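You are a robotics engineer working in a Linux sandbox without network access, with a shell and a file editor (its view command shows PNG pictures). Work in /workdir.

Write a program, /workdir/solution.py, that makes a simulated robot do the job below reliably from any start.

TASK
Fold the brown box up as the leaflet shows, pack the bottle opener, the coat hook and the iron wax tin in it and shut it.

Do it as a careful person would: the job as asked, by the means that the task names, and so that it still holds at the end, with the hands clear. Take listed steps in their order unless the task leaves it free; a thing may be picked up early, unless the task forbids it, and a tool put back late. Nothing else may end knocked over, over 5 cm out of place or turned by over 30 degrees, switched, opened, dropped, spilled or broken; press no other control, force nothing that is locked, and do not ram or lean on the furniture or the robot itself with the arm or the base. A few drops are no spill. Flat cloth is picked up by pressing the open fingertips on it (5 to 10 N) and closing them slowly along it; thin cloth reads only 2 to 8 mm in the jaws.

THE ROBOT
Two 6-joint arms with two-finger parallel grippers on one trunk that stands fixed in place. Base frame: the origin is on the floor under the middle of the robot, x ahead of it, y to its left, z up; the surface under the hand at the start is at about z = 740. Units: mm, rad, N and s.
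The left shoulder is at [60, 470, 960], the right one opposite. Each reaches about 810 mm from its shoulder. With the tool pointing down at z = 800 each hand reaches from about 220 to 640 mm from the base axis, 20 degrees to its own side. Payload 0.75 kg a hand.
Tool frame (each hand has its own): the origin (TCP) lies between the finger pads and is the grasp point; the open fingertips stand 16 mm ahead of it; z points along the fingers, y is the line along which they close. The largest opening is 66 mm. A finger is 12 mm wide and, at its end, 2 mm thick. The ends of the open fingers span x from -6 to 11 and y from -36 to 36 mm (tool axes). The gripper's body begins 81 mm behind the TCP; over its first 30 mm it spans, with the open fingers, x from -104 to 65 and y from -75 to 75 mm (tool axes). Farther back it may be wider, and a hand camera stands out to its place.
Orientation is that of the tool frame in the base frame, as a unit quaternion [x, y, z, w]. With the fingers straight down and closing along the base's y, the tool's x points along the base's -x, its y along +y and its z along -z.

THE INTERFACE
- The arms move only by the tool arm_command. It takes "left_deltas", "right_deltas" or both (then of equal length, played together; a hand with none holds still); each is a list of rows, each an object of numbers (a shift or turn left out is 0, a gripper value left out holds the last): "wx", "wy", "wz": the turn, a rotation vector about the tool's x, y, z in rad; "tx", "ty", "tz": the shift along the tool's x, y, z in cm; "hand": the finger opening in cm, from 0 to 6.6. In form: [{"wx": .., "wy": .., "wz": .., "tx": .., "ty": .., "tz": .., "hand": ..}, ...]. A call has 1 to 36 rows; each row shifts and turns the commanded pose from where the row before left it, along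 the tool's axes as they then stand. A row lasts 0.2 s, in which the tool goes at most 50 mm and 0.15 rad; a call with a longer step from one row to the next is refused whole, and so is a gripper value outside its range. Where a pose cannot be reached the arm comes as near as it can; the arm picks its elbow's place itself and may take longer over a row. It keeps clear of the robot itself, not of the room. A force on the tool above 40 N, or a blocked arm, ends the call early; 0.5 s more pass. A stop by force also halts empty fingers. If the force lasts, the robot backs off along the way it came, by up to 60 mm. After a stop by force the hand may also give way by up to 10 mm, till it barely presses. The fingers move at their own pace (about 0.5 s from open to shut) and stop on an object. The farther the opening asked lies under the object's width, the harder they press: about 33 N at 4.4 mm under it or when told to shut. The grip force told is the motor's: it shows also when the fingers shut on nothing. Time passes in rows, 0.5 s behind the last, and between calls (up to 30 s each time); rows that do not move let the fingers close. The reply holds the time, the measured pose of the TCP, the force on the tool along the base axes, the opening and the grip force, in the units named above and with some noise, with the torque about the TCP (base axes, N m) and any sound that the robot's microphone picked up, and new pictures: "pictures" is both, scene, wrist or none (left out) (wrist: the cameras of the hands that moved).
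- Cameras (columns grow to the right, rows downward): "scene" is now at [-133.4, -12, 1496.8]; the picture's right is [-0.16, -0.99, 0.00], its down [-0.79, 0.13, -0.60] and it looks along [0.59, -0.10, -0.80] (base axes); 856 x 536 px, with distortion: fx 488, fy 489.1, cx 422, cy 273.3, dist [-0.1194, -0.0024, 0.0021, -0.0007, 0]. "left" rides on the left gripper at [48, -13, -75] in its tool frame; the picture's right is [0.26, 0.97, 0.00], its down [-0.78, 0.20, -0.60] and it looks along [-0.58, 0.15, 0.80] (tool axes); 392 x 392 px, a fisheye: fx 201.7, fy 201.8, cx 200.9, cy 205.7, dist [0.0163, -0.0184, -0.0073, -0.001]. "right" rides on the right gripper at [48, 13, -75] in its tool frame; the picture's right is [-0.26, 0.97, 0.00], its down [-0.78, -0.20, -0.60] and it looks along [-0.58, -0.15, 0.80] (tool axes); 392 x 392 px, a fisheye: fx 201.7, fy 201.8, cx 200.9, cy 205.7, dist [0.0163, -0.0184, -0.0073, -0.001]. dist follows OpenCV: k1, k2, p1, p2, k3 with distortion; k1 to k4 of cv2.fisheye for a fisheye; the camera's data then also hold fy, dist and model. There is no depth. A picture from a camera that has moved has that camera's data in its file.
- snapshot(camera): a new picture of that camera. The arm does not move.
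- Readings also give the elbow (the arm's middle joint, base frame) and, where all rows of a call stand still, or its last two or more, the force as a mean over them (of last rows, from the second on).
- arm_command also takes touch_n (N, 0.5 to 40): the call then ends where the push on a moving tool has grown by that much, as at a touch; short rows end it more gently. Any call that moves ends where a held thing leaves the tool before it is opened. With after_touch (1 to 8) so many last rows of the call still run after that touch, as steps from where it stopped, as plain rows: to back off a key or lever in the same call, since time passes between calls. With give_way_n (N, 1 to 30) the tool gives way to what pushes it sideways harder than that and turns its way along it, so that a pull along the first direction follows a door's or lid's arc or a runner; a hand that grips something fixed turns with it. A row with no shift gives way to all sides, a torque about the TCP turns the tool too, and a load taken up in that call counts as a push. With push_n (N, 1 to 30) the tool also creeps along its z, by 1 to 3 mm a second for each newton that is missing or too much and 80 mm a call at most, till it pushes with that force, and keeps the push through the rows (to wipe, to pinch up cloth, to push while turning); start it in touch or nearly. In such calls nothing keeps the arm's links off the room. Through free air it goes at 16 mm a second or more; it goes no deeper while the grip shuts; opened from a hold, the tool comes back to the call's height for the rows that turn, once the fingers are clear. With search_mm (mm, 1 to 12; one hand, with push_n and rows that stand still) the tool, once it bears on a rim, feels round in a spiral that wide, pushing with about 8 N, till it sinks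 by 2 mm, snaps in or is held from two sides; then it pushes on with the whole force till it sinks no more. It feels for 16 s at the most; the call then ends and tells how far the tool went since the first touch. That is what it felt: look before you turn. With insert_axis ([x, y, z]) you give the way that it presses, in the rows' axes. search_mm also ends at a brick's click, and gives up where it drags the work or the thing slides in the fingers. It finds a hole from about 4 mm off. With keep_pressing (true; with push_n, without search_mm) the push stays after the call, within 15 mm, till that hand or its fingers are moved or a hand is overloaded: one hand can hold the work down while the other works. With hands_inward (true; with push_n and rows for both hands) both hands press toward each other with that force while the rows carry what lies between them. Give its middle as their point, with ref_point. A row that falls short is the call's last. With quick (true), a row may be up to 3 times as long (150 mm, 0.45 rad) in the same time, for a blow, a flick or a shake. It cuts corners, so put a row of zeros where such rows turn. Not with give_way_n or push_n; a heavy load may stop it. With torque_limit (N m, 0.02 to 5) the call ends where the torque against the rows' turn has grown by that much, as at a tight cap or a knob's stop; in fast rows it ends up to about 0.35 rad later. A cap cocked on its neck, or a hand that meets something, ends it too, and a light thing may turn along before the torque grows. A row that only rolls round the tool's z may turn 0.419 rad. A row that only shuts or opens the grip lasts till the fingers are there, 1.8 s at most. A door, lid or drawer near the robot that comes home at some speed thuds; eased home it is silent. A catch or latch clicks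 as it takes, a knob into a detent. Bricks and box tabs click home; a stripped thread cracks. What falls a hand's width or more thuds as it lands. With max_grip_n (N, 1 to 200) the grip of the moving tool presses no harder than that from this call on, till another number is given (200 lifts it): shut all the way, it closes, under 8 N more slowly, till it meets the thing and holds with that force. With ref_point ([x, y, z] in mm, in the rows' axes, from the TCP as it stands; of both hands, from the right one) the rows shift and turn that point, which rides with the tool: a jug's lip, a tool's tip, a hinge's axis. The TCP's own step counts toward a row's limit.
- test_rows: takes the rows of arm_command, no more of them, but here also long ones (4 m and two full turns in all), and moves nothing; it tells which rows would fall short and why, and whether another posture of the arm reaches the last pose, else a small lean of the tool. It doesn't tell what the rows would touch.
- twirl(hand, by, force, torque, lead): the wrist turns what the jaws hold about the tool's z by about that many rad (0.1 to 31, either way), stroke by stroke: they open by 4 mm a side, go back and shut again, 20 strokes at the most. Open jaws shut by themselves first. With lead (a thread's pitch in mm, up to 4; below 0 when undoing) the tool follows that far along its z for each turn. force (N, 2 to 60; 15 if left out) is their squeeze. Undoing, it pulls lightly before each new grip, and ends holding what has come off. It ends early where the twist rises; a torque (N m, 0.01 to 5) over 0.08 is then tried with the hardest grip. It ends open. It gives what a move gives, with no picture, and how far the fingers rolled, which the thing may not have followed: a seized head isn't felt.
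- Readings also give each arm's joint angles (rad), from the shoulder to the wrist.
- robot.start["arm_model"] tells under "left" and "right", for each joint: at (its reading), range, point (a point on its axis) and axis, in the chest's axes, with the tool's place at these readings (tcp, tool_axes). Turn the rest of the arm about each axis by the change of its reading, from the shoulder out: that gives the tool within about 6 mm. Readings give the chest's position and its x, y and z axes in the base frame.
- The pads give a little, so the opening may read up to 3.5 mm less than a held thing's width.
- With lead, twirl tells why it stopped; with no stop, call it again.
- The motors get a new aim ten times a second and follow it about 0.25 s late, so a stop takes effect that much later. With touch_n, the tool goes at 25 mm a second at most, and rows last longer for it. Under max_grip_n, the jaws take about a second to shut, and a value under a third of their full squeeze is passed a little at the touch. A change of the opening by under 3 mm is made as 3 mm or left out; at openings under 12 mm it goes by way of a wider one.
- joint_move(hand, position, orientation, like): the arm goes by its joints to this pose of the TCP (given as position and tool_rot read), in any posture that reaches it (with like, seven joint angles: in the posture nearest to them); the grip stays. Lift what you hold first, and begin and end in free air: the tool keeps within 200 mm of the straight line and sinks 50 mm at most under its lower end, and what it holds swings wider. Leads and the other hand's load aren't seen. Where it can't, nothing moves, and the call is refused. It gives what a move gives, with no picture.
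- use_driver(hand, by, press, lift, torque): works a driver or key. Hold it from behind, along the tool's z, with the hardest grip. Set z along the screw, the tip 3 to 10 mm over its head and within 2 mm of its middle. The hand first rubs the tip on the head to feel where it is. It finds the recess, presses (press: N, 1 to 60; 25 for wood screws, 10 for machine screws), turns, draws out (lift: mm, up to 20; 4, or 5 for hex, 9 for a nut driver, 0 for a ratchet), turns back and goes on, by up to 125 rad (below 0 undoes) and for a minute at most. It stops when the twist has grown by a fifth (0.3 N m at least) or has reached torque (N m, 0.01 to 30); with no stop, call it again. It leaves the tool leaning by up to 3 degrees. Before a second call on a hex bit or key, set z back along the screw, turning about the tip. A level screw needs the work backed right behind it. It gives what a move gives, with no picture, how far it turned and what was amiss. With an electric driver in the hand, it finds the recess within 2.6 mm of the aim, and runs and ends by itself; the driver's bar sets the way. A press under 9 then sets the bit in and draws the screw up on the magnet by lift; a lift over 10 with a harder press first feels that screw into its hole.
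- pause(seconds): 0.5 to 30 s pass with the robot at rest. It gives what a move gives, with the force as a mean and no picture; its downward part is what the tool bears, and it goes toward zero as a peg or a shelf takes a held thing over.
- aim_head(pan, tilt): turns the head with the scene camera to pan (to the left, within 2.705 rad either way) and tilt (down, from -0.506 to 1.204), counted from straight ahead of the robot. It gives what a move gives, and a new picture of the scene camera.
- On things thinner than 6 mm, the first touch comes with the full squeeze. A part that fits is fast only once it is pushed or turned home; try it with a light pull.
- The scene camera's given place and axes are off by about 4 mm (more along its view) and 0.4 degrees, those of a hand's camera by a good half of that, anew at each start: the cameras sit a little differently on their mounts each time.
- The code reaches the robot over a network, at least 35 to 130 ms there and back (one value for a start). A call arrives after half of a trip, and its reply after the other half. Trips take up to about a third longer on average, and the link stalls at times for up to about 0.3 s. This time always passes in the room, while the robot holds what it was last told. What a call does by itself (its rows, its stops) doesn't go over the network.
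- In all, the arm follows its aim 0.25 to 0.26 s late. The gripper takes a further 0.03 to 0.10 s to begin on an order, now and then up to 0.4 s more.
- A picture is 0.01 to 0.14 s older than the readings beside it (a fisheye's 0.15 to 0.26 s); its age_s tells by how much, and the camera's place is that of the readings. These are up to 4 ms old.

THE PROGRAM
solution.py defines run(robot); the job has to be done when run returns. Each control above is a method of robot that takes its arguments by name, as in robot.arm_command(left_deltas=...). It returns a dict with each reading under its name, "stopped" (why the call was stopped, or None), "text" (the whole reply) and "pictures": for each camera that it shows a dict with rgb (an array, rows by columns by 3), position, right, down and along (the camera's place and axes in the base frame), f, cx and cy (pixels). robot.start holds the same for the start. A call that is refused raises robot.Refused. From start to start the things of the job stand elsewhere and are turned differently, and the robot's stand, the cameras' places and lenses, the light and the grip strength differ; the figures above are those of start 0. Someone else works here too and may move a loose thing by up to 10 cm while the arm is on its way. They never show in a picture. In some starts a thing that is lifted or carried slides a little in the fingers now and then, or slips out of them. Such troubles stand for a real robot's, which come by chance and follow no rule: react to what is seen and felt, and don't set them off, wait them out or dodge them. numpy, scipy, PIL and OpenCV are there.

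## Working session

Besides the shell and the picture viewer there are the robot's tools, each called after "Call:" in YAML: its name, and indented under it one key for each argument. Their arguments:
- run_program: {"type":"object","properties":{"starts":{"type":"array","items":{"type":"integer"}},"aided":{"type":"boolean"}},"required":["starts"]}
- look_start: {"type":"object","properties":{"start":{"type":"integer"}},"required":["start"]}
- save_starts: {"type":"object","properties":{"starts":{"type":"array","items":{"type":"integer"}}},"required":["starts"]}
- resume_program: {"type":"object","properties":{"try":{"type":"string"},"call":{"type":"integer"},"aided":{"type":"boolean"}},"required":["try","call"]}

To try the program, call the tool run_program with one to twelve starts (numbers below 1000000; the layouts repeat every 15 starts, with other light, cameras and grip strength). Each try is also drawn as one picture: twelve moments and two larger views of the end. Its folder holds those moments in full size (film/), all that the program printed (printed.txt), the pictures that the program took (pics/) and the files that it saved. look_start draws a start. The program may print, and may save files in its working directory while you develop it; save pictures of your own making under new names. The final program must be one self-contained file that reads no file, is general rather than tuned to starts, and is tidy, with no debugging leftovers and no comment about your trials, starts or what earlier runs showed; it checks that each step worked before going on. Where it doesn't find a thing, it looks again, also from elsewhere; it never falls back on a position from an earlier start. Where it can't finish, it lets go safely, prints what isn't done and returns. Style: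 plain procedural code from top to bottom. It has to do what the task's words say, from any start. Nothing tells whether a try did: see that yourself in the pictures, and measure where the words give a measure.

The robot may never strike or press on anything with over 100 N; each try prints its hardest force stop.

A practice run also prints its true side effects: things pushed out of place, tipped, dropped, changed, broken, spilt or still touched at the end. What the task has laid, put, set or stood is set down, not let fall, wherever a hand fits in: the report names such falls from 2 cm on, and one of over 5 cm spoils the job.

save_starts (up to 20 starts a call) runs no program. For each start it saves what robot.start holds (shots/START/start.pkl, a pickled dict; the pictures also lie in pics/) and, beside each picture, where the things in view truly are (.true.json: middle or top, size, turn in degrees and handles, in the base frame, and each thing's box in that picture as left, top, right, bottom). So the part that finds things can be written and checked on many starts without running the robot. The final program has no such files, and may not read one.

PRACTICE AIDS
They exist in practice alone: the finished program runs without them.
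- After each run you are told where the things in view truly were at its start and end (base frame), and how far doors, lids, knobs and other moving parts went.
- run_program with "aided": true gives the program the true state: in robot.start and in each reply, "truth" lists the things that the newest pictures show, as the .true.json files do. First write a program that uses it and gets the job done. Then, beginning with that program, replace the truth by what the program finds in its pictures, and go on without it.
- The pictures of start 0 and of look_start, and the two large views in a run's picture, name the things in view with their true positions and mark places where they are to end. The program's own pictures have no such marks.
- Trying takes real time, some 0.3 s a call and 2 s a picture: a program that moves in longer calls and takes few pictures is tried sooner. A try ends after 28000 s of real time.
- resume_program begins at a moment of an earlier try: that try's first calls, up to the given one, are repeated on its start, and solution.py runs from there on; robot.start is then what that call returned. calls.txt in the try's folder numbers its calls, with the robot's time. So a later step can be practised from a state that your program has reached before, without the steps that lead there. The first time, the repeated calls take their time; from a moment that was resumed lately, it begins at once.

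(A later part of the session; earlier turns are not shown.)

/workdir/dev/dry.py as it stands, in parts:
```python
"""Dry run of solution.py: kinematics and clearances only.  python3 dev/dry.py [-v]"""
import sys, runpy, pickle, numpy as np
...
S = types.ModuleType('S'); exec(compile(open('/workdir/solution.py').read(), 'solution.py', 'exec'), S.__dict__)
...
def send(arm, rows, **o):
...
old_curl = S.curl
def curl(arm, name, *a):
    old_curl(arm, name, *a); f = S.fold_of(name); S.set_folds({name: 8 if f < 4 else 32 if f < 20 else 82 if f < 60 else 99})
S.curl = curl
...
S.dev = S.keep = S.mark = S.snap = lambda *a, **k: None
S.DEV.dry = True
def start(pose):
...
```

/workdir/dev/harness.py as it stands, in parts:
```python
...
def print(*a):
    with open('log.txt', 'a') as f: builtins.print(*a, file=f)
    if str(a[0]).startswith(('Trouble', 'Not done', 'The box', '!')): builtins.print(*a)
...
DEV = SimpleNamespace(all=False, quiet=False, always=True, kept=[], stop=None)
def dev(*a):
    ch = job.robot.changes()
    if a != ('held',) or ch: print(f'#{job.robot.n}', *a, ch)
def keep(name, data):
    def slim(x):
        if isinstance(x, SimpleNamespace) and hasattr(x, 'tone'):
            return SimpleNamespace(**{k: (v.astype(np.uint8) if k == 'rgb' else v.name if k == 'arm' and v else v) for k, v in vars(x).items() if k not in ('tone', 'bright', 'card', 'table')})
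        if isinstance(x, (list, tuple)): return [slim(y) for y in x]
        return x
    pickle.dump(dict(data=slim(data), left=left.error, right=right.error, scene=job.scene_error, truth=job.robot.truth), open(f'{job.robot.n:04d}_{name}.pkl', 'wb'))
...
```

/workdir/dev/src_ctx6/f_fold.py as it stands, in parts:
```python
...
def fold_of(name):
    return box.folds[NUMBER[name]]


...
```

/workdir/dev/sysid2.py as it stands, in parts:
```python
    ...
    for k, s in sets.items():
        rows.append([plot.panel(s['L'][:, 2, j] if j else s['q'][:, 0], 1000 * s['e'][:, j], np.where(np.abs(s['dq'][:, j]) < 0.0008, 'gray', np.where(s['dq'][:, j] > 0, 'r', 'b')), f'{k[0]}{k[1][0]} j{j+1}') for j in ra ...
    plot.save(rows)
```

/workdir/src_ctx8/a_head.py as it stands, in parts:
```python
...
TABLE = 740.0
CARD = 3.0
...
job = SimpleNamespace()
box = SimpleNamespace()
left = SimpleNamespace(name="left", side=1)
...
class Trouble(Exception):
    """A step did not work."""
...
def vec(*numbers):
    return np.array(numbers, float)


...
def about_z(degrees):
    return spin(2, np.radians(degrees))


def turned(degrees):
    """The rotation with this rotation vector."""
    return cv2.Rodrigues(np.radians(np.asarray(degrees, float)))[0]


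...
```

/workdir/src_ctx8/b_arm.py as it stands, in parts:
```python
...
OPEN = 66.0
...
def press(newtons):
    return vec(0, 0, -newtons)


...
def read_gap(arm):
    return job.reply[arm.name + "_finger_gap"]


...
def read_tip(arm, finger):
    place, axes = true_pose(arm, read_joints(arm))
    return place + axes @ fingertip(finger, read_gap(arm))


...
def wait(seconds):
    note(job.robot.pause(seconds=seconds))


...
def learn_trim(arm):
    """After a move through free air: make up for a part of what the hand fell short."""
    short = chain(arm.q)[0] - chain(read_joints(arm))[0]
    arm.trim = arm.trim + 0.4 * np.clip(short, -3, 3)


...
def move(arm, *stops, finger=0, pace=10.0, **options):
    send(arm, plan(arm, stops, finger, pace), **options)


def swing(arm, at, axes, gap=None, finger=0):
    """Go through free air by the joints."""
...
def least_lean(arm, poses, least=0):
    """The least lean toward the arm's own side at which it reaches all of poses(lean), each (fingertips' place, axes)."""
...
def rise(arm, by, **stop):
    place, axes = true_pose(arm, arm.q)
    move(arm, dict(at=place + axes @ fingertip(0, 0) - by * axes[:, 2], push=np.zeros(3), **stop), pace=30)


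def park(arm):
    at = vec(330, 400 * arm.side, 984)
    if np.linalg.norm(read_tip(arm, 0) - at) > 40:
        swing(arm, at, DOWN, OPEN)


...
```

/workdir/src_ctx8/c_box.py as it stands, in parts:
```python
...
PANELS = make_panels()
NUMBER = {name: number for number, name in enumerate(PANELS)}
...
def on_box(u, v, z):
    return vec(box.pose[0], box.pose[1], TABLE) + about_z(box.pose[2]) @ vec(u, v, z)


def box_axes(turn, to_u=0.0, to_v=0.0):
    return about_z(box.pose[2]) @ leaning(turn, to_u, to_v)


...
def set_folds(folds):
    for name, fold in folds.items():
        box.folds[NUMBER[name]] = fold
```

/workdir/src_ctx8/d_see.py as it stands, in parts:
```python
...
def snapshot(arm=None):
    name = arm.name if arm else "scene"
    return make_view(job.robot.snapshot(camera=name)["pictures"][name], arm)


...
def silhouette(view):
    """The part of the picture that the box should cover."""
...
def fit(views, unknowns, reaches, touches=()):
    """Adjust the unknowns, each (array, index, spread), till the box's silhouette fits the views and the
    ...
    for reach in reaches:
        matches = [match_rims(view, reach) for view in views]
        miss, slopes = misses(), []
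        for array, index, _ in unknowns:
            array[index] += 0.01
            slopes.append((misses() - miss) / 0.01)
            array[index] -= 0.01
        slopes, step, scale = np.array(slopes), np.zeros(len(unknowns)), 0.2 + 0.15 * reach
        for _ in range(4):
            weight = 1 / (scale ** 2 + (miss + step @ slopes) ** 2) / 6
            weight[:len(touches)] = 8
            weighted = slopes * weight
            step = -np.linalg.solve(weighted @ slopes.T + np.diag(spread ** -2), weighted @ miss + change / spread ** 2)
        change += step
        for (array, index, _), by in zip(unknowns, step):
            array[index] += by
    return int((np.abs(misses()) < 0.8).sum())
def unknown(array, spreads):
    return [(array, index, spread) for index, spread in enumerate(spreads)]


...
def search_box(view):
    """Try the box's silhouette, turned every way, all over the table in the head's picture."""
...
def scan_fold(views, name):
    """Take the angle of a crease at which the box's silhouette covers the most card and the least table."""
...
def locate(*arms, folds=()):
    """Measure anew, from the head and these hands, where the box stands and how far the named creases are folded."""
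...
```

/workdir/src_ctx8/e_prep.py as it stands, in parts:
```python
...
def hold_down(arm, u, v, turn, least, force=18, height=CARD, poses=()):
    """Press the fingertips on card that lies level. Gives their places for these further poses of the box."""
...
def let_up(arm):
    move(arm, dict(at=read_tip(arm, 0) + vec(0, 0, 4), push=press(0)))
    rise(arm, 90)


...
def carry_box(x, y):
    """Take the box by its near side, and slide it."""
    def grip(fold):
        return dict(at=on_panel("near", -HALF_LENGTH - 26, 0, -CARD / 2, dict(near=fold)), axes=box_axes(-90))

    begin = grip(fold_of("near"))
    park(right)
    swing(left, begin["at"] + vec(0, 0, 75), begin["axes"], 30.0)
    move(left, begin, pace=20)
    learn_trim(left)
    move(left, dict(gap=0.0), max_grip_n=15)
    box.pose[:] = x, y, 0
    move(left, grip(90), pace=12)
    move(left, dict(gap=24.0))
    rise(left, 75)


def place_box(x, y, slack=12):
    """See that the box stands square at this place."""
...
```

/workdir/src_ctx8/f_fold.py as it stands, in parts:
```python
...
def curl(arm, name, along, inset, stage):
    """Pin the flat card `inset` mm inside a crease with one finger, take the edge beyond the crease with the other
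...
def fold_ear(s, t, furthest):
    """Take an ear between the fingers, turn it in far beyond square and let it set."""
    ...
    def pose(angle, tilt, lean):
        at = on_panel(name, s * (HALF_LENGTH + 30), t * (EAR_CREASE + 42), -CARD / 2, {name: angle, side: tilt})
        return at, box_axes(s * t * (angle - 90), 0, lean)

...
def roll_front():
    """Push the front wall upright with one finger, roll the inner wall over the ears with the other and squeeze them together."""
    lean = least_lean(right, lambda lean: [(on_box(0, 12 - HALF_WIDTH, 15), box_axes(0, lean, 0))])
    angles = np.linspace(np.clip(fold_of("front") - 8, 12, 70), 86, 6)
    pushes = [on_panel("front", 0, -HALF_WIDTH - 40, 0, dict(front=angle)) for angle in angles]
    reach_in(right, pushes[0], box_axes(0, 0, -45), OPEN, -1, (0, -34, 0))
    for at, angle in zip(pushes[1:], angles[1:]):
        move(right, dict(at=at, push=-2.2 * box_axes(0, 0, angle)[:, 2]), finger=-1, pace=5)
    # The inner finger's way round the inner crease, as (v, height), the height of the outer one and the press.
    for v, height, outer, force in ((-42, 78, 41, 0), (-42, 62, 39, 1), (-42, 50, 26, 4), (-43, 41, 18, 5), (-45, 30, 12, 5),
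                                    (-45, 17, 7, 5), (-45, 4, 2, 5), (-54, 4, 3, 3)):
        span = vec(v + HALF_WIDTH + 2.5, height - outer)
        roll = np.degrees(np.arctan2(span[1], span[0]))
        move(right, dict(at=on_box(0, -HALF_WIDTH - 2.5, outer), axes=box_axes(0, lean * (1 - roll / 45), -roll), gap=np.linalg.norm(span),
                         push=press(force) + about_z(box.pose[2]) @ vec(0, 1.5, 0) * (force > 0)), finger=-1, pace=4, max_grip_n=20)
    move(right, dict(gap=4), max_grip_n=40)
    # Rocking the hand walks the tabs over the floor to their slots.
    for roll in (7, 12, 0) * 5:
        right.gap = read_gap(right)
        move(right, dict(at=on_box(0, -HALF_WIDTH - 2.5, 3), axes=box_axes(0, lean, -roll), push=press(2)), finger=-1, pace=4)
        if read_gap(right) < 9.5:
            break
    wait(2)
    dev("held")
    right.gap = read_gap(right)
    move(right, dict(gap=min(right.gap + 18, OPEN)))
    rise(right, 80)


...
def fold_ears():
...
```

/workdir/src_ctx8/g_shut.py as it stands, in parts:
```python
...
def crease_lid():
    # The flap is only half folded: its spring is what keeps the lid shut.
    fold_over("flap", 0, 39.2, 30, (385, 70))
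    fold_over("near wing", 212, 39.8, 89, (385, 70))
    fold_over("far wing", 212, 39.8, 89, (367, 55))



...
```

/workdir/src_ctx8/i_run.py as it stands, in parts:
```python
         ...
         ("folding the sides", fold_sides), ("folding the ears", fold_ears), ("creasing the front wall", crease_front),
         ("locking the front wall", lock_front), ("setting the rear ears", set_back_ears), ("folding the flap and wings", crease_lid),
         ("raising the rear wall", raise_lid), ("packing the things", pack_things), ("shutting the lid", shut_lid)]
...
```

```bash
cd /workdir; grep -n "^def \|^# ---" src/f_fold.py src/g_shut.py src/d_see.py src/e_prep.py | cut -c1-100; diff -rq src src_ctx8
```

```text
src/f_fold.py:3:# ---------------------------------------------------------------- folding
src/f_fold.py:5:def curl(arm, name, along, inset, stage):
src/f_fold.py:57:def fold_over(name, along, length, goal, place):
src/f_fold.py:71:def fold_ear(s, t, furthest):
src/f_fold.py:106:def reach_in(arm, at, axes, gap, finger, back):
src/f_fold.py:115:def roll_front():
src/f_fold.py:144:def fold_sides():
src/f_fold.py:149:def fold_ears():
src/f_fold.py:160:def crease_front():
src/f_fold.py:165:def lock_front():
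src/g_shut.py:2:def set_back_ears():
src/g_shut.py:14:def crease_lid():
src/g_shut.py:22:def raise_lid():
src/g_shut.py:53:def shut_lid():
src/d_see.py:2:# ---------------------------------------------------------------- seeing
src/d_see.py:7:def make_view(picture, arm=None):
src/d_see.py:19:def snapshot(arm=None):
src/d_see.py:24:def look_from(arm, at, axes):
src/d_see.py:30:def camera(view):
src/d_see.py:40:def project(view, points):
src/d_see.py:56:def sample(image, pixels, order=0):
src/d_see.py:60:def silhouette(view):
src/d_see.py:70:def match_rims(view, reach):
src/d_see.py:95:def fit(views, unknowns, reaches, touches=()):
src/d_see.py:126:def unknown(array, spreads):
src/d_see.py:130:def from_above(view, image, step, height, area):
src/d_see.py:137:def around(place, by):
src/d_see.py:141:def search_box(view):
src/d_see.py:156:def scan_fold(views, name):
src/d_see.py:166:def locate(*arms, folds=()):
src/e_prep.py:2:# ---------------------------------------------------------------- getting ready
src/e_prep.py:9:def touch_card(arm, at, axes, finger):
src/e_prep.py:23:def check_unmoved():
src/e_prep.py:30:def survey(arm):
src/e_prep.py:57:def hold_down(arm, u, v, turn, least, force=18, height=CARD, poses=()):
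src/e_prep.py:69:def let_up(arm):
src/e_prep.py:74:def drag_blank(x, y):
src/e_prep.py:87:def carry_box(x, y):
src/e_prep.py:104:def place_box(x, y, slack=12):
```

```bash
cd /workdir; python3 - <<'E'
p='src/f_fold.py'; s=open(p).read()
a=s.index('def curl('); b=s.index('def fold_ear(')
s=s[:a]+'''def curl(name, along, length, stage):
    """Pin the level card inside a crease with one left finger, take the edge beyond the crease with the other one and
    roll the hand. Stage 0 lifts the panel, 1 squeezes it right over, 2 lays it flat. Gives whether the edge was held."""
    _, crease, (du, dv), _ = PANELS[name]
    pin, turn, fold = -(du + dv), -90 * abs(du), fold_of(name)
    # A hard squeeze would fold the inner wall's own crease instead of the one beside it.
    roll, squeeze = ((52, 4.5), (50, 4))[stage] if name == "top" else ((46, 9 if fold < 12 else 6), (43, 6), (34, 15))[stage]
    inset = length + 6 if stage == 2 else min(61 - length * np.cos(np.radians(max(fold - 6, 0))), 22 if fold > 5 else 12)
    at = on_box(crease[0] - inset * du + along * abs(dv), crease[1] - inset * dv + along * abs(du), CARD)
    inward = about_z(box.pose[2]) @ vec(-du, -dv, 0)

    def rolled(angle, lean):
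        return turned(about_z(box.pose[2]) @ vec(dv, -du, 0) * angle) @ box_axes(turn, -abs(lean * dv), lean * abs(du))

    def roll_to(angle, pace, **options):
        left.gap = read_gap(left)
        move(left, dict(at=at, axes=rolled(angle, lean), push=press(19 - angle / 12) + 2 * inward), finger=pin, pace=pace, **options)

    lean = least_lean(left, lambda lean: [(at - rolled(angle, lean) @ vec(0, 33 * pin, 0), rolled(angle, lean)) for angle in (-6, roll)])
    at[2] += 5.5 * np.sin(np.radians(abs(lean)))
    print('CURL', name, f'inset {inset:.0f} stage {stage} fold {fold:.0f} lean {lean}')
    swing(left, at + vec(0, 0, 85) - 5 * inward, rolled(5, lean), OPEN, pin)
    move(left, dict(at=at + vec(0, 0, 8) - 5 * inward, axes=rolled(-2.5, lean)), finger=pin, pace=20)
    learn_trim(left)
    move(left, dict(at=at + vec(0, 0, 4)), finger=pin, pace=4)
    DEV.quiet, DEV.all = False, True
    move(left, dict(at=at), dict(push=press(19)), finger=pin, pace=4)
    angle, slipped = -2.5, inset + (length - 15 if fold < 12 else 18)
    if fold < 12:
        # The edge is only as high as the card is thick: the outer finger has to glide to it on the table.
        for _ in range(3):
            drop = read_tip(left, pin)[2] - read_tip(left, -pin)[2]
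            print('   tips', read_tip(left, pin)[2] - TABLE, read_tip(left, -pin)[2] - TABLE, round(angle, 1))
            if abs(drop - 2.9) < 0.2:
                break
            angle += 0.8 * (drop - 2.9)
            move(left, dict(at=at, axes=rolled(angle, lean)), finger=pin)
        send(left, [dict(hand=slipped / 10)] + [{}] * 4, max_grip_n=11)
        roll_to(angle + 3, 1)
        roll_to(6, 2)
    else:
        move(left, dict(push=press(19) + 2 * inward), finger=pin)
        if stage < 2:
            send(left, [dict(hand=slipped / 10)] + [{}] * 5, max_grip_n=squeeze)
    if stage == 2:
        move(left, *(dict(at=at, axes=rolled(angle, lean), gap=gap) for angle, gap in ((14, 60), (29, 52), (34, 41), (31, 29), (17, 21))),
             finger=pin, pace=4, max_grip_n=squeeze)
    for angle in ((roll / 3, roll / 1.5, roll), (roll / 2, roll), ())[stage]:
        if stage or read_gap(left) > slipped + 2:
            roll_to(angle, 2.5 + stage, max_grip_n=squeeze)
    held = read_gap(left) > slipped + 2
    while stage == 1 and read_gap(left) > 10.5:
        before = left.gap = read_gap(left)
        gap = max(before - 9, 7.5)
        move(left, dict(at=at, axes=rolled(min(roll, 40 + gap / 2.5), lean), gap=gap), finger=pin,
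             max_grip_n=squeeze if name == "top" and gap > 25 else 10)
        if read_gap(left) > before - 2:
            break
    wait((4 if held else 0.5, 8, 1.5)[stage])
    dev("held")
    DEV.quiet, DEV.all = True, False
    left.gap = read_gap(left)
    move(left, dict(at=at, push=press(7)), dict(gap=OPEN), dict(axes=rolled(roll / 2, lean), at=at + vec(0, 0, 8), push=press(0)),
         finger=pin, pace=7, max_grip_n=15)
    rise(left, 90)
    return held


def fold_over(name, along, length, goal, place):
    """With the box at this place, curl a panel in strokes till it stays folded by `goal` degrees."""
    for stroke in range(14):
        if fold_of(name) < goal:
            locate(left, folds=[name])
        fold = fold_of(name)
        if fold >= goal:
            return
        place_box(*place, 28 if stroke else 14)
        curl(name, along + 4 * ((stroke + 1) % 3 - 1), length, int(fold > 25 and goal > 50) + int(fold > 62 and goal > 85))
    raise Trouble(f"the {name} panel does not stay folded")


'''+s[b:]
a=s.index('def fold_ears(')
s=s[:a]+'''def fold_ears():
    """The front and rear wall can only rise past ears that stay square by themselves."""
    locate(left)
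    place_box(372, 115)
    for s in (1, -1):
        hold_down(right, -45 * s, -168, -90, 30)
        fold_ear(s, -1, 142)
        fold_ear(s, 1, 162)
        let_up(right)
    park(right)


def crease_front():
    fold_over("top", 5, 52, 72, (365, 170))
    for _ in range(6):
        place_box(365, 170, 28)
        if curl("front", 5, 51, 0):
            set_folds(dict(front=26))
            return
        locate(left)
    raise Trouble("the front wall does not lift")


def lock_front():
    locate(left)
    place_box(368, 100)
    hold_down(left, 0, 42, 90, 30)
    job.clicks = 0
    DEV.quiet, DEV.all = False, True
    roll_front()
    DEV.quiet, DEV.all = True, False
    park(right)
    let_up(left)
    if not job.clicks:
        set_folds(dict(front=48, top=78, inner=55))
        raise Trouble("the front wall's tabs did not click home")
    set_folds({"front": 90, "top": 83, "inner": 97, "near": 89, "far": 89, "near front ear": 90, "far front ear": 90})
'''
s=s.replace('np.clip(fold_of("front") - 8, 12, 70)','fold_of("front") - 10')
open(p,'w').write(s)

p='src/g_shut.py'; s=open(p).read()
s='\n\n'+s[s.index('def crease_lid('):]
s=s.replace('fold_over("flap", 0, 39.2, 30, (385, 70))','fold_over("flap", 0, 39.2, 34, (385, 70))').replace('\n\n\n\ndef','\n\n\ndef')
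open(p,'w').write(s)

p='src/i_run.py'; s=open(p).read()
s=s.replace(' ("setting the rear ears", set_back_ears),','').replace('range(4)','range(6)')
open(p,'w').write(s)

p='src/e_prep.py'; s=open(p).read()
s=s.replace('''begin["axes"], 30.0)
    move(left, begin, pace=20)
    learn_trim(left)
    move(left, dict(gap=0.0), max_grip_n=15)
    box.pose''','''begin["axes"], 44.0)
    move(left, begin, pace=20)
    learn_trim(left)
    move(left, dict(gap=0.0), max_grip_n=15)
    box.pose''')
open(p,'w').write(s)

p='src/d_see.py'; s=open(p).read()
a=s.index('def locate(')
s=s[:a]+'''def locate(*arms, folds=()):
    """Measure anew, from the head and these hands, where the box stands and how far the named creases are folded."""
    wait(0.5)
    views, before, fits = [snapshot()] + [snapshot(arm) for arm in arms], box.folds.copy(), []
    for again in (False, True):
        if again:
            box.folds[:] = before
            search_box(views[0])
        count = fit(views, unknown(box.pose, (10, 10, 5)), (14, 9, 6, 4, 3, 2))
        if folds:
            for name in folds:
                scan_fold(views, name)
            count = fit(views, unknown(box.pose, (5, 5, 3)) + [(box.folds, NUMBER[name], 5) for name in folds], (5, 4, 3, 2))
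        mask = silhouette(views[0]) > 0
        table, card = views[0].table[mask].mean(), views[0].card[mask].mean()
        dev("seen", count, f"{table:.3f} {card:.2f}", box.pose, *(f"{name}:{fold_of(name):.1f}" for name in folds))
        keep("seen", (views, box.pose, box.folds))
        if table < 0.15 and card > 0.25:
            fits.append((count, tuple(box.pose), tuple(box.folds)))
            if table < 0.02 and count > 150:
                break
    if not fits:
        box.folds[:] = before
        raise Trouble("the box is not to be seen")
    _, box.pose[:], box.folds[:] = max(fits)
    return views
'''
open(p,'w').write(s)
p='dev/dry.py'; s=open(p).read()
s=s.replace('''def curl(arm, name, *a):
    old_curl(arm, name, *a); f = S.fold_of(name); S.set_folds({name: 8 if f < 4 else 32 if f < 20 else 82 if f < 60 else 99})''','''def curl(name, *a):
    old_curl(name, *a); f = S.fold_of(name); S.set_folds({name: 8 if f < 4 else 36 if f < 20 else 82 if f < 60 else 99}); return True''')
s=s.replace("S.DEV.dry = True","S.DEV.dry = True; S.print = lambda *a: None")
open(p,'w').write(s)
E
sh dev/mk.sh; python3 dev/dry.py 2>&1 | cut -c1-170 | head -70
```

```text
-- folding the sides
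-- folding the ears
left fold_ear:833 eye~other.eye=28
left fold_ear:833 d405~other.eye=14 d405~other.wrist=20 d405~other.rail=25
-- creasing the front wall
left curl:785 rail~table=20
left curl:785 rail~table=16
left curl:785 rail~table=20
-- locking the front wall
right roll_front:869 rail~other.eye=20
right roll_front:869 rail~other.eye=21
right roll_front:871 rail~other.eye=23
right roll_front:875 rail~other.eye=29
-- folding the flap and wings
-- raising the rear wall
left raise_lid:952 rail~other.forearm=16
left raise_lid:955 rail~other.forearm=22
-- shutting the lid
left shut_lid:980 rail~flap=0 eye~lid=2 rail~lid=3 eye~flap=7
left shut_lid:980 rail~lid=0 rail~flap=0 d405~lid=0 eye~lid=0
left shut_lid:980 rail~lid=0 d405~lid=0 d405~flap=0 d405~far wing=0
left shut_lid:981 rail~lid=0 d405~lid=0 d405~far wing=0 wrist~lid=0
left shut_lid:983 rail~lid=0 d405~lid=0 d405~far wing=0 wrist~lid=0
left shut_lid:983 rail~lid=0 d405~far wing=0 wrist~flap=0 forearm~flap=1
left shut_lid:983 rail~lid=0 d405~far wing=0 wrist~flap=3 forearm~flap=9
left shut_lid:983 rail~lid=0 d405~far wing=8
left shut_lid:984 rail~lid=1
left send_both:238 rail~lid=2
left send_both:238 rail~lid=7
```

Call:
run_program:
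  starts: [0,1,4,7,8,14]
  aided: true

```text
start 0: the program ran to its end; ended at 1198 s after 689 calls; force stops 3, the hardest at 40 N; side effects: none; picture: runs/064_start0/film.png
truly, at the start (base frame, mm): brown box middle [433.0, 10.0, 741.0], turned -1.0 degrees; bottle opener middle [263.0, -197.0, 748.0], turned 95.0 degrees; brown box inside top [433.0, 11.0, 743.0], turned -1.0 degrees; coat hook middle [492.0, -203.0, 749.0], turned 150.0 degrees; iron wax tin middle [345.0, -226.0, 749.0], turned 75.0 degrees; brown box left side middle [317.0, 11.0, 741.0], turned to 0.0 degrees (shut 90.0, open 0.0); brown box left front ear middle [316.0, -92.0, 741.0], turned to -0.0 degrees (shut 90.0, open 0.0); brown box left back ear middle [318.0, 111.0, 741.0], turned to 0.0 degrees (shut 90.0, open 0.0); brown box front wall middle [432.0, -92.0, 741.0], turned to -0.0 degrees (shut 90.0, open 0.0); brown box back wall middle [434.0, 111.0, 741.0], turned to -0.0 degrees (shut 90.0, open 0.0); brown box wall top middle [431.0, -120.0, 741.0], turned to -0.0 degrees (shut 90.0, open 0.0); brown box inner wall middle [431.0, -147.0, 741.0], turned to -0.0 degrees (shut 90.0, open 0.0); brown box right side middle [549.0, 8.0, 741.0], turned to 0.0 degrees (shut 90.0, open 0.0); brown box left lid wing middle [329.0, 211.0, 741.0], turned to 0.0 degrees (shut 90.0, open 0.0); brown box right front ear middle [548.0, -94.0, 741.0], turned to -0.0 degrees (shut 90.0, open 0.0); brown box lid middle [435.0, 207.0, 741.0], turned to 0.0 degrees (shut 90.0, open 0.0)
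truly, at the end (base frame, mm): brown box middle [361.0, 96.0, 742.0], turned 0.0 degrees; bottle opener middle [263.0, -197.0, 748.0], turned 95.0 degrees; brown box inside top [361.0, 97.0, 743.0], turned 0.0 degrees; coat hook middle [492.0, -203.0, 749.0], turned 150.0 degrees; iron wax tin middle [345.0, -226.0, 749.0], turned 75.0 degrees; brown box lid flap middle [361.0, 384.0, 742.0], turned to 0.2 degrees (shut 90.0, open 0.0); brown box lid middle [361.0, 293.0, 741.0], turned to 0.0 degrees (shut 90.0, open 0.0); brown box left lid wing middle [255.0, 296.0, 742.0], turned to 0.2 degrees (shut 90.0, open 0.0); brown box right lid wing middle [467.0, 296.0, 742.0], turned to 0.2 degrees (shut 90.0, open 0.0); brown box back wall middle [361.0, 197.0, 742.0], turned to -0.0 degrees (shut 90.0, open 0.0); brown box left back ear middle [295.0, 167.0, 768.0], turned to 94.1 degrees (shut 90.0, open 0.0); brown box right back ear middle [427.0, 166.0, 769.0], turned to 95.3 degrees (shut 90.0, open 0.0); brown box left side middle [267.0, 96.0, 766.0], turned to 85.0 degrees (shut 90.0, open 0.0); brown box right side middle [455.0, 95.0, 766.0], turned to 84.4 degrees (shut 90.0, open 0.0); scrap tray middle [377.0, -730.0, 752.0], turned -90.0 degrees; brown box inner wall middle [361.0, 4.0, 800.0], turned to 81.0 degrees (shut 90.0, open 0.0)
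truly, parts that move: brown box left side turns from 90 (shut) to 0 (open) degrees: 0 at the start, 0 to 143.2 on the way, 85 at the end; brown box left front ear turns from 90 (shut) to 0 (open) degrees: -0 at the start, -19.5 to 141.6 on the way, 83.6 at the end; brown box left back ear turns from 90 (shut) to 0 (open) degrees: 0 at the start, -19.5 to 161.7 on the way, 94.1 at the end; brown box front wall turns from 90 (shut) to 0 (open) degrees: -0 at the start, -2.9 to 90.5 on the way, 51.2 at the end; brown box back wall turns from 90 (shut) to 0 (open) degrees: -0 at the start, -1.3 to 14.2 on the way, -0 at the end; brown box wall top turns from 90 (shut) to 0 (open) degrees: -0 at the start, -0.2 to 33.8 on the way, 10.8 at the end; brown box inner wall turns from 90 (shut) to 0 (open) degrees: -0 at the start, -1.3 to 135.7 on the way, 81 at the end; brown box right side turns from 90 (shut) to 0 (open) degrees: 0 at the start, 0 to 143 on the way, 84.4 at the end
Trouble in locking the front wall: the right arm was stopped on its way
Trouble in locking the front wall: the right arm was stopped on its way
Trouble in locking the front wall: the right hand cannot reach [359.  47. 823.]
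Trouble in locking the front wall: the front wall's tabs did not click home
Trouble in locking the front wall: the front wall's tabs did not click home
Trouble in locking the front wall: the right arm was stopped on its way
Not done: locking the front wall, folding the flap and wings, raising the rear wall, packing the things, shutting the lid

start 1: the program ran to its end; ended at 1193 s after 703 calls; force stops 1, the hardest at 40 N; side effects: none; picture: runs/064_start1/film.png
truly, at the start (base frame, mm): brown box middle [424.0, 103.0, 741.0], turned 31.0 degrees; bottle opener middle [426.0, -146.0, 748.0], turned -125.0 degrees; brown box inside top [423.0, 105.0, 743.0], turned 31.0 degrees; coat hook middle [578.0, -239.0, 749.0], turned -35.0 degrees; iron wax tin middle [378.0, -281.0, 749.0], turned 72.0 degrees; brown box left side middle [324.0, 44.0, 741.0], turned to 0.0 degrees (shut 90.0, open 0.0); brown box left back ear middle [273.0, 130.0, 741.0], turned to 0.0 degrees (shut 90.0, open 0.0); brown box back wall middle [372.0, 190.0, 741.0], turned to -0.0 degrees (shut 90.0, open 0.0); brown box left front ear middle [377.0, -44.0, 741.0], turned to -0.0 degrees (shut 90.0, open 0.0); brown box front wall middle [476.0, 16.0, 741.0], turned to -0.0 degrees (shut 90.0, open 0.0); brown box left lid wing middle [230.0, 221.0, 741.0], turned to 0.0 degrees (shut 90.0, open 0.0); brown box wall top middle [490.0, -8.0, 741.0], turned to -0.0 degrees (shut 90.0, open 0.0); brown box lid middle [323.0, 273.0, 741.0], turned to -0.0 degrees (shut 90.0, open 0.0); brown box right side middle [524.0, 163.0, 741.0], turned to 0.0 degrees (shut 90.0, open 0.0); brown box right back ear middle [472.0, 249.0, 741.0], turned to 0.0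 degrees (shut 90.0, open 0.0); brown box inner wall middle [504.0, -31.0, 741.0], turned to -0.0 degrees (shut 90.0, open 0.0)
truly, at the end (base frame, mm): brown box middle [366.0, 84.0, 741.0], turned -2.0 degrees; bottle opener middle [426.0, -146.0, 748.0], turned -125.0 degrees; brown box inside top [366.0, 85.0, 743.0], turned -2.0 degrees; coat hook middle [578.0, -239.0, 749.0], turned -35.0 degrees; iron wax tin middle [378.0, -281.0, 749.0], turned 72.0 degrees; brown box lid flap middle [375.0, 372.0, 742.0], turned to 0.3 degrees (shut 90.0, open 0.0); brown box lid middle [372.0, 281.0, 742.0], turned to -0.1 degrees (shut 90.0, open 0.0); brown box left lid wing middle [267.0, 287.0, 742.0], turned to 0.1 degrees (shut 90.0, open 0.0); brown box right lid wing middle [478.0, 281.0, 742.0], turned to 0.6 degrees (shut 90.0, open 0.0); brown box left back ear middle [302.0, 157.0, 769.0], turned to 94.6 degrees (shut 90.0, open 0.0); brown box back wall middle [369.0, 185.0, 742.0], turned to 0.0 degrees (shut 90.0, open 0.0); brown box right back ear middle [435.0, 153.0, 769.0], turned to 94.6 degrees (shut 90.0, open 0.0); brown box left side middle [272.0, 87.0, 766.0], turned to 83.9 degrees (shut 90.0, open 0.0); scrap tray middle [477.0, -680.0, 752.0], turned -90.0 degrees; brown box right side middle [460.0, 81.0, 766.0], turned to 84.4 degrees (shut 90.0, open 0.0); brown box wall top middle [363.0, -24.0, 783.0], turned to 13.6 degrees (shut 90.0, open 0.0)
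truly, parts that move: brown box left side turns from 90 (shut) to 0 (open) degrees: 0 at the start, 0 to 140.5 on the way, 83.9 at the end; brown box left back ear turns from 90 (shut) to 0 (open) degrees: 0 at the start, -12.4 to 161.9 on the way, 94.6 at the end; brown box back wall turns from 90 (shut) to 0 (open) degrees: -0 at the start, -2.2 to 14 on the way, 0 at the end; brown box left front ear turns from 90 (shut) to 0 (open) degrees: -0 at the start, -12.4 to 141.5 on the way, 83.7 at the end; brown box front wall turns from 90 (shut) to 0 (open) degrees: -0 at the start, -1.7 to 90.7 on the way, 52.2 at the end; brown box left lid wing turns from 90 (shut) to 0 (open) degrees: 0 at the start, 0 to 0.2 on the way, 0.1 at the end; brown box wall top turns from 90 (shut) to 0 (open) degrees: -0 at the start, -0.1 to 35.3 on the way, 13.6 at the end; brown box lid turns from 90 (shut) to 0 (open) degrees: -0 at the start, -0.6 to 0.2 on the way, -0.1 at the end
Trouble in locking the front wall: the right arm was stopped on its way
Trouble in locking the front wall: the front wall's tabs did not click home
Trouble in locking the front wall: the front wall's tabs did not click home
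Trouble in locking the front wall: the front wall's tabs did not click home
Trouble in locking the front wall: the front wall's tabs did not click home
Trouble in locking the front wall: the front wall's tabs did not click home
Not done: locking the front wall, folding the flap and wings, raising the rear wall, packing the things, shutting the lid

start 4: the program ran to its end; ended at 1158 s after 678 calls; force stops 3, the hardest at 40 N; side effects: none; picture: runs/064_start4/film.png
truly, at the start (base frame, mm): brown box middle [441.0, 74.0, 741.0], turned 15.0 degrees; bottle opener middle [479.0, -175.0, 748.0], turned 7.0 degrees; brown box inside top [441.0, 76.0, 743.0], turned 15.0 degrees; coat hook middle [613.0, -243.0, 749.0], turned 113.0 degrees; iron wax tin middle [413.0, -295.0, 749.0], turned 102.0 degrees; brown box left side middle [329.0, 44.0, 741.0], turned to 0.0 degrees (shut 90.0, open 0.0); brown box left back ear middle [303.0, 142.0, 741.0], turned to 0.0 degrees (shut 90.0, open 0.0); brown box left front ear middle [356.0, -55.0, 741.0], turned to -0.0 degrees (shut 90.0, open 0.0); brown box back wall middle [415.0, 172.0, 741.0], turned to -0.0 degrees (shut 90.0, open 0.0); brown box front wall middle [467.0, -24.0, 741.0], turned to -0.0 degrees (shut 90.0, open 0.0); brown box wall top middle [475.0, -51.0, 741.0], turned to -0.0 degrees (shut 90.0, open 0.0); brown box inner wall middle [482.0, -77.0, 741.0], turned to -0.0 degrees (shut 90.0, open 0.0); brown box left lid wing middle [288.0, 241.0, 741.0], turned to 0.0 degrees (shut 90.0, open 0.0); brown box right side middle [554.0, 104.0, 741.0], turned to 0.0 degrees (shut 90.0, open 0.0); brown box lid middle [391.0, 265.0, 741.0], turned to 0.0 degrees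 (shut 90.0, open 0.0); brown box right back ear middle [528.0, 201.0, 741.0], turned to 0.0 degrees (shut 90.0, open 0.0)
truly, at the end (base frame, mm): brown box middle [363.0, 79.0, 741.0], turned -3.0 degrees; bottle opener middle [479.0, -175.0, 748.0], turned 7.0 degrees; brown box inside top [363.0, 80.0, 743.0], turned -3.0 degrees; coat hook middle [613.0, -243.0, 749.0], turned 113.0 degrees; iron wax tin middle [413.0, -295.0, 749.0], turned 102.0 degrees; brown box lid flap middle [376.0, 366.0, 759.0], turned to 0.2 degrees (shut 90.0, open 0.0); brown box left lid wing middle [266.0, 283.0, 752.0], turned to 0.7 degrees (shut 90.0, open 0.0); brown box lid middle [372.0, 275.0, 751.0], turned to -0.7 degrees (shut 90.0, open 0.0); brown box right lid wing middle [478.0, 274.0, 752.0], turned to 0.2 degrees (shut 90.0, open 0.0); brown box left back ear middle [297.0, 153.0, 771.0], turned to 94.9 degrees (shut 90.0, open 0.0); brown box back wall middle [368.0, 180.0, 744.0], turned to 5.2 degrees (shut 90.0, open 0.0); brown box right back ear middle [433.0, 146.0, 769.0], turned to 95.2 degrees (shut 90.0, open 0.0); brown box left side middle [267.0, 83.0, 766.0], turned to 79.1 degrees (shut 90.0, open 0.0); brown box right side middle [457.0, 74.0, 766.0], turned to 83.8 degrees (shut 90.0, open 0.0); brown box wall top middle [358.0, -29.0, 784.0], turned to 29.4 degrees (shut 90.0, open 0.0); scrap tray middle [477.0, -730.0, 752.0], turned -90.0 degrees
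truly, parts that move: brown box left side turns from 90 (shut) to 0 (open) degrees: 0 at the start, 0 to 135.2 on the way, 79.1 at the end; brown box left back ear turns from 90 (shut) to 0 (open) degrees: 0 at the start, -3.1 to 162.4 on the way, 94.9 at the end; brown box left front ear turns from 90 (shut) to 0 (open) degrees: -0 at the start, -3.1 to 140.7 on the way, 82.9 at the end; brown box back wall turns from 90 (shut) to 0 (open) degrees: -0 at the start, -2.3 to 24 on the way, 5.2 at the end; brown box front wall turns from 90 (shut) to 0 (open) degrees: -0 at the start, -2.9 to 92.2 on the way, 52 at the end; brown box wall top turns from 90 (shut) to 0 (open) degrees: -0 at the start, -0.2 to 57.6 on the way, 29.4 at the end; brown box inner wall turns from 90 (shut) to 0 (open) degrees: -0 at the start, -1.3 to 130.9 on the way, 78 at the end; brown box left lid wing turns from 90 (shut) to 0 (open) degrees: 0 at the start, 0 to 0.8 on the way, 0.7 at the end
Trouble in locking the front wall: the right arm was stopped on its way
Trouble in locking the front wall: the front wall's tabs did not click home
Trouble in locking the front wall: the right arm was stopped on its way
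Trouble in locking the front wall: the right arm was stopped on its way
Trouble in locking the front wall: the right arm was stopped on its way
Trouble in locking the front wall: the front wall's tabs did not click home
Not done: locking the front wall, folding the flap and wings, raising the rear wall, packing the things, shutting the lid

start 7: the program ran to its end; ended at 1719 s after 1072 calls; force stops 0; side effects: none; picture: runs/064_start7/film.png
truly, at the start (base frame, mm): brown box middle [323.0, 109.0, 741.0], turned 2.0 degrees; bottle opener middle [255.0, -104.0, 748.0], turned 165.0 degrees; brown box inside top [323.0, 111.0, 743.0], turned 2.0 degrees; coat hook middle [462.0, -233.0, 749.0], turned 172.0 degrees; iron wax tin middle [338.0, -226.0, 749.0], turned -113.0 degrees; brown box inner wall middle [328.0, -47.0, 741.0], turned to -0.0 degrees (shut 90.0, open 0.0); brown box wall top middle [327.0, -20.0, 741.0], turned to -0.0 degrees (shut 90.0, open 0.0); brown box left side middle [207.0, 106.0, 741.0], turned to 0.0 degrees (shut 90.0, open 0.0); brown box front wall middle [326.0, 8.0, 741.0], turned to -0.0 degrees (shut 90.0, open 0.0); brown box left front ear middle [211.0, 3.0, 741.0], turned to -0.0 degrees (shut 90.0, open 0.0); brown box back wall middle [320.0, 211.0, 741.0], turned to -0.0 degrees (shut 90.0, open 0.0); brown box right front ear middle [442.0, 11.0, 741.0], turned to -0.0 degrees (shut 90.0, open 0.0); brown box left back ear middle [204.0, 206.0, 741.0], turned to 0.0 degrees (shut 90.0, open 0.0); brown box right side middle [439.0, 113.0, 741.0], turned to 0.0 degrees (shut 90.0, open 0.0); brown box right back ear middle [436.0, 214.0, 741.0], turned to 0.0 degrees (shut 90.0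, open 0.0); brown box lid middle [317.0, 306.0, 741.0], turned to 0.0 degrees (shut 90.0, open 0.0)
truly, at the end (base frame, mm): brown box middle [369.0, 182.0, 742.0], turned 0.0 degrees; bottle opener middle [255.0, -104.0, 748.0], turned 165.0 degrees; brown box inside top [369.0, 184.0, 743.0], turned 0.0 degrees; coat hook middle [462.0, -233.0, 749.0], turned 172.0 degrees; iron wax tin middle [338.0, -226.0, 749.0], turned -113.0 degrees; brown box lid middle [368.0, 379.0, 741.0], turned to 0.0 degrees (shut 90.0, open 0.0); brown box left lid wing middle [262.0, 382.0, 742.0], turned to 0.4 degrees (shut 90.0, open 0.0); brown box lid flap middle [367.0, 471.0, 742.0], turned to 0.2 degrees (shut 90.0, open 0.0); brown box left back ear middle [299.0, 254.0, 771.0], turned to 93.1 degrees (shut 90.0, open 0.0); brown box back wall middle [368.0, 283.0, 742.0], turned to -0.1 degrees (shut 90.0, open 0.0); brown box right back ear middle [438.0, 254.0, 771.0], turned to 93.1 degrees (shut 90.0, open 0.0); brown box right lid wing middle [474.0, 383.0, 742.0], turned to 0.4 degrees (shut 90.0, open 0.0); brown box left side middle [273.0, 182.0, 766.0], turned to 79.0 degrees (shut 90.0, open 0.0); brown box right side middle [465.0, 183.0, 766.0], turned to 78.8 degrees (shut 90.0, open 0.0); brown box left front ear middle [301.0, 104.0, 771.0], turned to 81.0 degrees (shut 90.0, open 0.0); scrap tray middle [377.0, -680.0, 752.0], turned -90.0 degrees
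truly, parts that move: brown box inner wall turns from 90 (shut) to 0 (open) degrees: -0 at the start, -1.3 to 14.2 on the way, 0.8 at the end; brown box wall top turns from 90 (shut) to 0 (open) degrees: -0 at the start, -0.2 to 145.8 on the way, 84.8 at the end; brown box left side turns from 90 (shut) to 0 (open) degrees: 0 at the start, 0 to 135.2 on the way, 79 at the end; brown box front wall turns from 90 (shut) to 0 (open) degrees: -0 at the start, -2.2 to 47.4 on the way, 23.4 at the end; brown box left front ear turns from 90 (shut) to 0 (open) degrees: -0 at the start, -1.7 to 141.4 on the way, 81 at the end; brown box back wall turns from 90 (shut) to 0 (open) degrees: -0 at the start, -1.9 to 0.2 on the way, -0.1 at the end; brown box right front ear turns from 90 (shut) to 0 (open) degrees: -0 at the start, -15.7 to 142.4 on the way, 81.4 at the end; brown box left back ear turns from 90 (shut) to 0 (open) degrees: 0 at the start, -1.7 to 161.8 on the way, 93.1 at the end
Trouble in creasing the front wall: the front wall does not lift
Trouble in creasing the front wall: the front wall does not lift
Trouble in creasing the front wall: the front wall does not lift
Trouble in creasing the front wall: the front wall does not lift
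Trouble in creasing the front wall: the front wall does not lift
Trouble in creasing the front wall: the front wall does not lift
Not done: creasing the front wall, locking the front wall, folding the flap and wings, raising the rear wall, packing the things, shutting the lid

start 8: the program ran to its end; ended at 1012 s after 595 calls; force stops 0; side effects: none; picture: runs/064_start8/film.png
truly, at the start (base frame, mm): brown box middle [441.0, 164.0, 741.0], turned 0.0 degrees; bottle opener middle [375.0, -138.0, 748.0], turned 12.0 degrees; brown box inside top [441.0, 166.0, 743.0], turned 0.0 degrees; coat hook middle [643.0, -240.0, 749.0], turned 4.0 degrees; iron wax tin middle [375.0, -242.0, 749.0], turned -61.0 degrees; brown box left side middle [325.0, 164.0, 741.0], turned to 0.0 degrees (shut 90.0, open 0.0); brown box left front ear middle [326.0, 61.0, 741.0], turned to -0.0 degrees (shut 90.0, open 0.0); brown box front wall middle [442.0, 63.0, 741.0], turned to -0.0 degrees (shut 90.0, open 0.0); brown box wall top middle [442.0, 35.0, 741.0], turned to -0.0 degrees (shut 90.0, open 0.0); brown box left back ear middle [325.0, 264.0, 741.0], turned to 0.0 degrees (shut 90.0, open 0.0); brown box inner wall middle [442.0, 8.0, 741.0], turned to -0.0 degrees (shut 90.0, open 0.0); brown box back wall middle [441.0, 266.0, 741.0], turned to -0.0 degrees (shut 90.0, open 0.0); brown box right side middle [557.0, 165.0, 741.0], turned to 0.0 degrees (shut 90.0, open 0.0); brown box right front ear middle [558.0, 63.0, 741.0], turned to -0.0 degrees (shut 90.0, open 0.0); brown box left lid wing middle [334.0, 364.0, 741.0], turned to 0.0 degrees (shut 90.0, open 0.0); brown box lid middle [440.0, 362.0, 741.0], turned to 0.0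 degrees (shut 90.0, open 0.0)
truly, at the end (base frame, mm): brown box middle [363.0, 92.0, 741.0], turned -2.0 degrees; bottle opener middle [375.0, -138.0, 748.0], turned 12.0 degrees; brown box inside top [363.0, 94.0, 743.0], turned -2.0 degrees; coat hook middle [643.0, -240.0, 749.0], turned 4.0 degrees; iron wax tin middle [375.0, -242.0, 749.0], turned -61.0 degrees; brown box lid flap middle [371.0, 381.0, 742.0], turned to 0.2 degrees (shut 90.0, open 0.0); brown box lid middle [368.0, 290.0, 742.0], turned to -0.3 degrees (shut 90.0, open 0.0); brown box left lid wing middle [263.0, 296.0, 742.0], turned to 0.1 degrees (shut 90.0, open 0.0); brown box right lid wing middle [474.0, 290.0, 742.0], turned to 0.2 degrees (shut 90.0, open 0.0); brown box left back ear middle [289.0, 165.0, 775.0], turned to 95.7 degrees (shut 90.0, open 0.0); brown box back wall middle [365.0, 194.0, 742.0], turned to 0.2 degrees (shut 90.0, open 0.0); brown box right back ear middle [441.0, 161.0, 775.0], turned to 94.7 degrees (shut 90.0, open 0.0); scrap tray middle [477.0, -630.0, 752.0], turned -90.0 degrees; brown box left side middle [261.0, 95.0, 764.0], turned to 66.7 degrees (shut 90.0, open 0.0); brown box right side middle [464.0, 89.0, 764.0], turned to 66.7 degrees (shut 90.0, open 0.0); leaflet middle [730.0, 311.0, 873.0], turned -91.0 degrees
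truly, parts that move: brown box left side turns from 90 (shut) to 0 (open) degrees: 0 at the start, 0 to 137 on the way, 66.7 at the end; brown box left front ear turns from 90 (shut) to 0 (open) degrees: -0 at the start, -4.3 to 141.2 on the way, 70 at the end; brown box front wall turns from 90 (shut) to 0 (open) degrees: -0 at the start, -3.6 to 24.2 on the way, 6 at the end; brown box wall top turns from 90 (shut) to 0 (open) degrees: -0 at the start, -0.2 to 158.1 on the way, 154.8 at the end; brown box left back ear turns from 90 (shut) to 0 (open) degrees: 0 at the start, -4.3 to 162.8 on the way, 95.7 at the end; brown box inner wall turns from 90 (shut) to 0 (open) degrees: -0 at the start, -1.3 to 25.1 on the way, 22.8 at the end; brown box back wall turns from 90 (shut) to 0 (open) degrees: -0 at the start, -2 to 0.4 on the way, 0.2 at the end; brown box right side turns from 90 (shut) to 0 (open) degrees: 0 at the start, 0 to 140.6 on the way, 66.7 at the end
Trouble in locking the front wall: the front wall's tabs did not click home
Trouble in locking the front wall: the front wall's tabs did not click home
Trouble in locking the front wall: the front wall's tabs did not click home
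Trouble in locking the front wall: the front wall's tabs did not click home
Trouble in locking the front wall: the front wall's tabs did not click home
Trouble in locking the front wall: the front wall's tabs did not click home
Not done: locking the front wall, folding the flap and wings, raising the rear wall, packing the things, shutting the lid

start 14: the program ran to its end; ended at 1782 s after 1098 calls; force stops 2, the hardest at 45 N; side effects: none; picture: runs/064_start14/film.png
truly, at the start (base frame, mm): brown box middle [431.0, 166.0, 741.0], turned 5.0 degrees; bottle opener middle [318.0, -108.0, 748.0], turned -123.0 degrees; brown box inside top [431.0, 168.0, 743.0], turned 5.0 degrees; coat hook middle [366.0, -299.0, 749.0], turned 46.0 degrees; iron wax tin middle [504.0, -215.0, 749.0], turned 140.0 degrees; brown box left side middle [315.0, 157.0, 741.0], turned to 0.0 degrees (shut 90.0, open 0.0); brown box left front ear middle [323.0, 55.0, 741.0], turned to -0.0 degrees (shut 90.0, open 0.0); brown box front wall middle [439.0, 65.0, 741.0], turned to -0.0 degrees (shut 90.0, open 0.0); brown box wall top middle [441.0, 37.0, 741.0], turned to -0.0 degrees (shut 90.0, open 0.0); brown box left back ear middle [307.0, 257.0, 741.0], turned to 0.0 degrees (shut 90.0, open 0.0); brown box inner wall middle [443.0, 10.0, 741.0], turned to 0.0 degrees (shut 90.0, open 0.0); brown box back wall middle [423.0, 267.0, 741.0], turned to -0.0 degrees (shut 90.0, open 0.0); brown box right side middle [546.0, 175.0, 741.0], turned to 0.0 degrees (shut 90.0, open 0.0); brown box right front ear middle [555.0, 73.0, 741.0], turned to -0.0 degrees (shut 90.0, open 0.0); brown box left lid wing middle [309.0, 357.0, 741.0], turned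 to 0.0 degrees (shut 90.0, open 0.0); brown box lid middle [415.0, 363.0, 741.0], turned to 0.0 degrees (shut 90.0, open 0.0)
truly, at the end (base frame, mm): brown box middle [360.0, 180.0, 741.0], turned -1.0 degrees; bottle opener middle [314.0, -119.0, 748.0], turned -140.0 degrees; brown box inside top [361.0, 182.0, 743.0], turned -1.0 degrees; coat hook middle [366.0, -299.0, 749.0], turned 46.0 degrees; iron wax tin middle [504.0, -215.0, 749.0], turned 140.0 degrees; brown box lid middle [365.0, 378.0, 742.0], turned to -0.1 degrees (shut 90.0, open 0.0); brown box left lid wing middle [260.0, 383.0, 742.0], turned to 0.4 degrees (shut 90.0, open 0.0); brown box lid flap middle [367.0, 469.0, 742.0], turned to 0.1 degrees (shut 90.0, open 0.0); brown box left back ear middle [294.0, 254.0, 770.0], turned to 93.5 degrees (shut 90.0, open 0.0); brown box back wall middle [363.0, 282.0, 742.0], turned to 0.1 degrees (shut 90.0, open 0.0); brown box right back ear middle [434.0, 250.0, 773.0], turned to 94.0 degrees (shut 90.0, open 0.0); brown box right lid wing middle [471.0, 378.0, 742.0], turned to 0.4 degrees (shut 90.0, open 0.0); brown box left side middle [265.0, 183.0, 766.0], turned to 81.0 degrees (shut 90.0, open 0.0); brown box right side middle [459.0, 178.0, 765.0], turned to 73.9 degrees (shut 90.0, open 0.0); brown box left front ear middle [292.0, 105.0, 770.0], turned to 82.7 degrees (shut 90.0, open 0.0); brown box inner wall middle [358.0, 78.0, 797.0], turned to 9.5 degrees (shut 90.0, open 0.0)
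truly, parts that move: brown box left side turns from 90 (shut) to 0 (open) degrees: 0 at the start, 0 to 144.5 on the way, 81 at the end; brown box left front ear turns from 90 (shut) to 0 (open) degrees: -0 at the start, -23.1 to 140.2 on the way, 82.7 at the end; brown box front wall turns from 90 (shut) to 0 (open) degrees: -0 at the start, -8.3 to 64.8 on the way, 35.4 at the end; brown box wall top turns from 90 (shut) to 0 (open) degrees: -0 at the start, -1.4 to 135.7 on the way, 75.2 at the end; brown box left back ear turns from 90 (shut) to 0 (open) degrees: 0 at the start, -23.1 to 161.7 on the way, 93.5 at the end; brown box inner wall turns from 90 (shut) to 0 (open) degrees: 0 at the start, -1.2 to 22.7 on the way, 9.5 at the end; brown box back wall turns from 90 (shut) to 0 (open) degrees: -0 at the start, -2.1 to 3.4 on the way, 0.1 at the end; brown box right side turns from 90 (shut) to 0 (open) degrees: 0 at the start, 0 to 134.9 on the way, 73.9 at the end
Trouble in folding the ears: the left arm was stopped on its way
Trouble in folding the ears: the left arm was stopped on its way
Trouble in folding the ears: the near back ear was missed
Trouble in creasing the front wall: the front wall does not lift
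Trouble in creasing the front wall: the front wall does not lift
Trouble in creasing the front wall: the front wall does not lift
Trouble in creasing the front wall: the front wall does not lift
Trouble in creasing the front wall: the front wall does not lift
Trouble in creasing the front wall: the front wall does not lift
Not done: creasing the front wall, locking the front wall, folding the flap and wings, raising the rear wall, packing the things, shutting the lid
```

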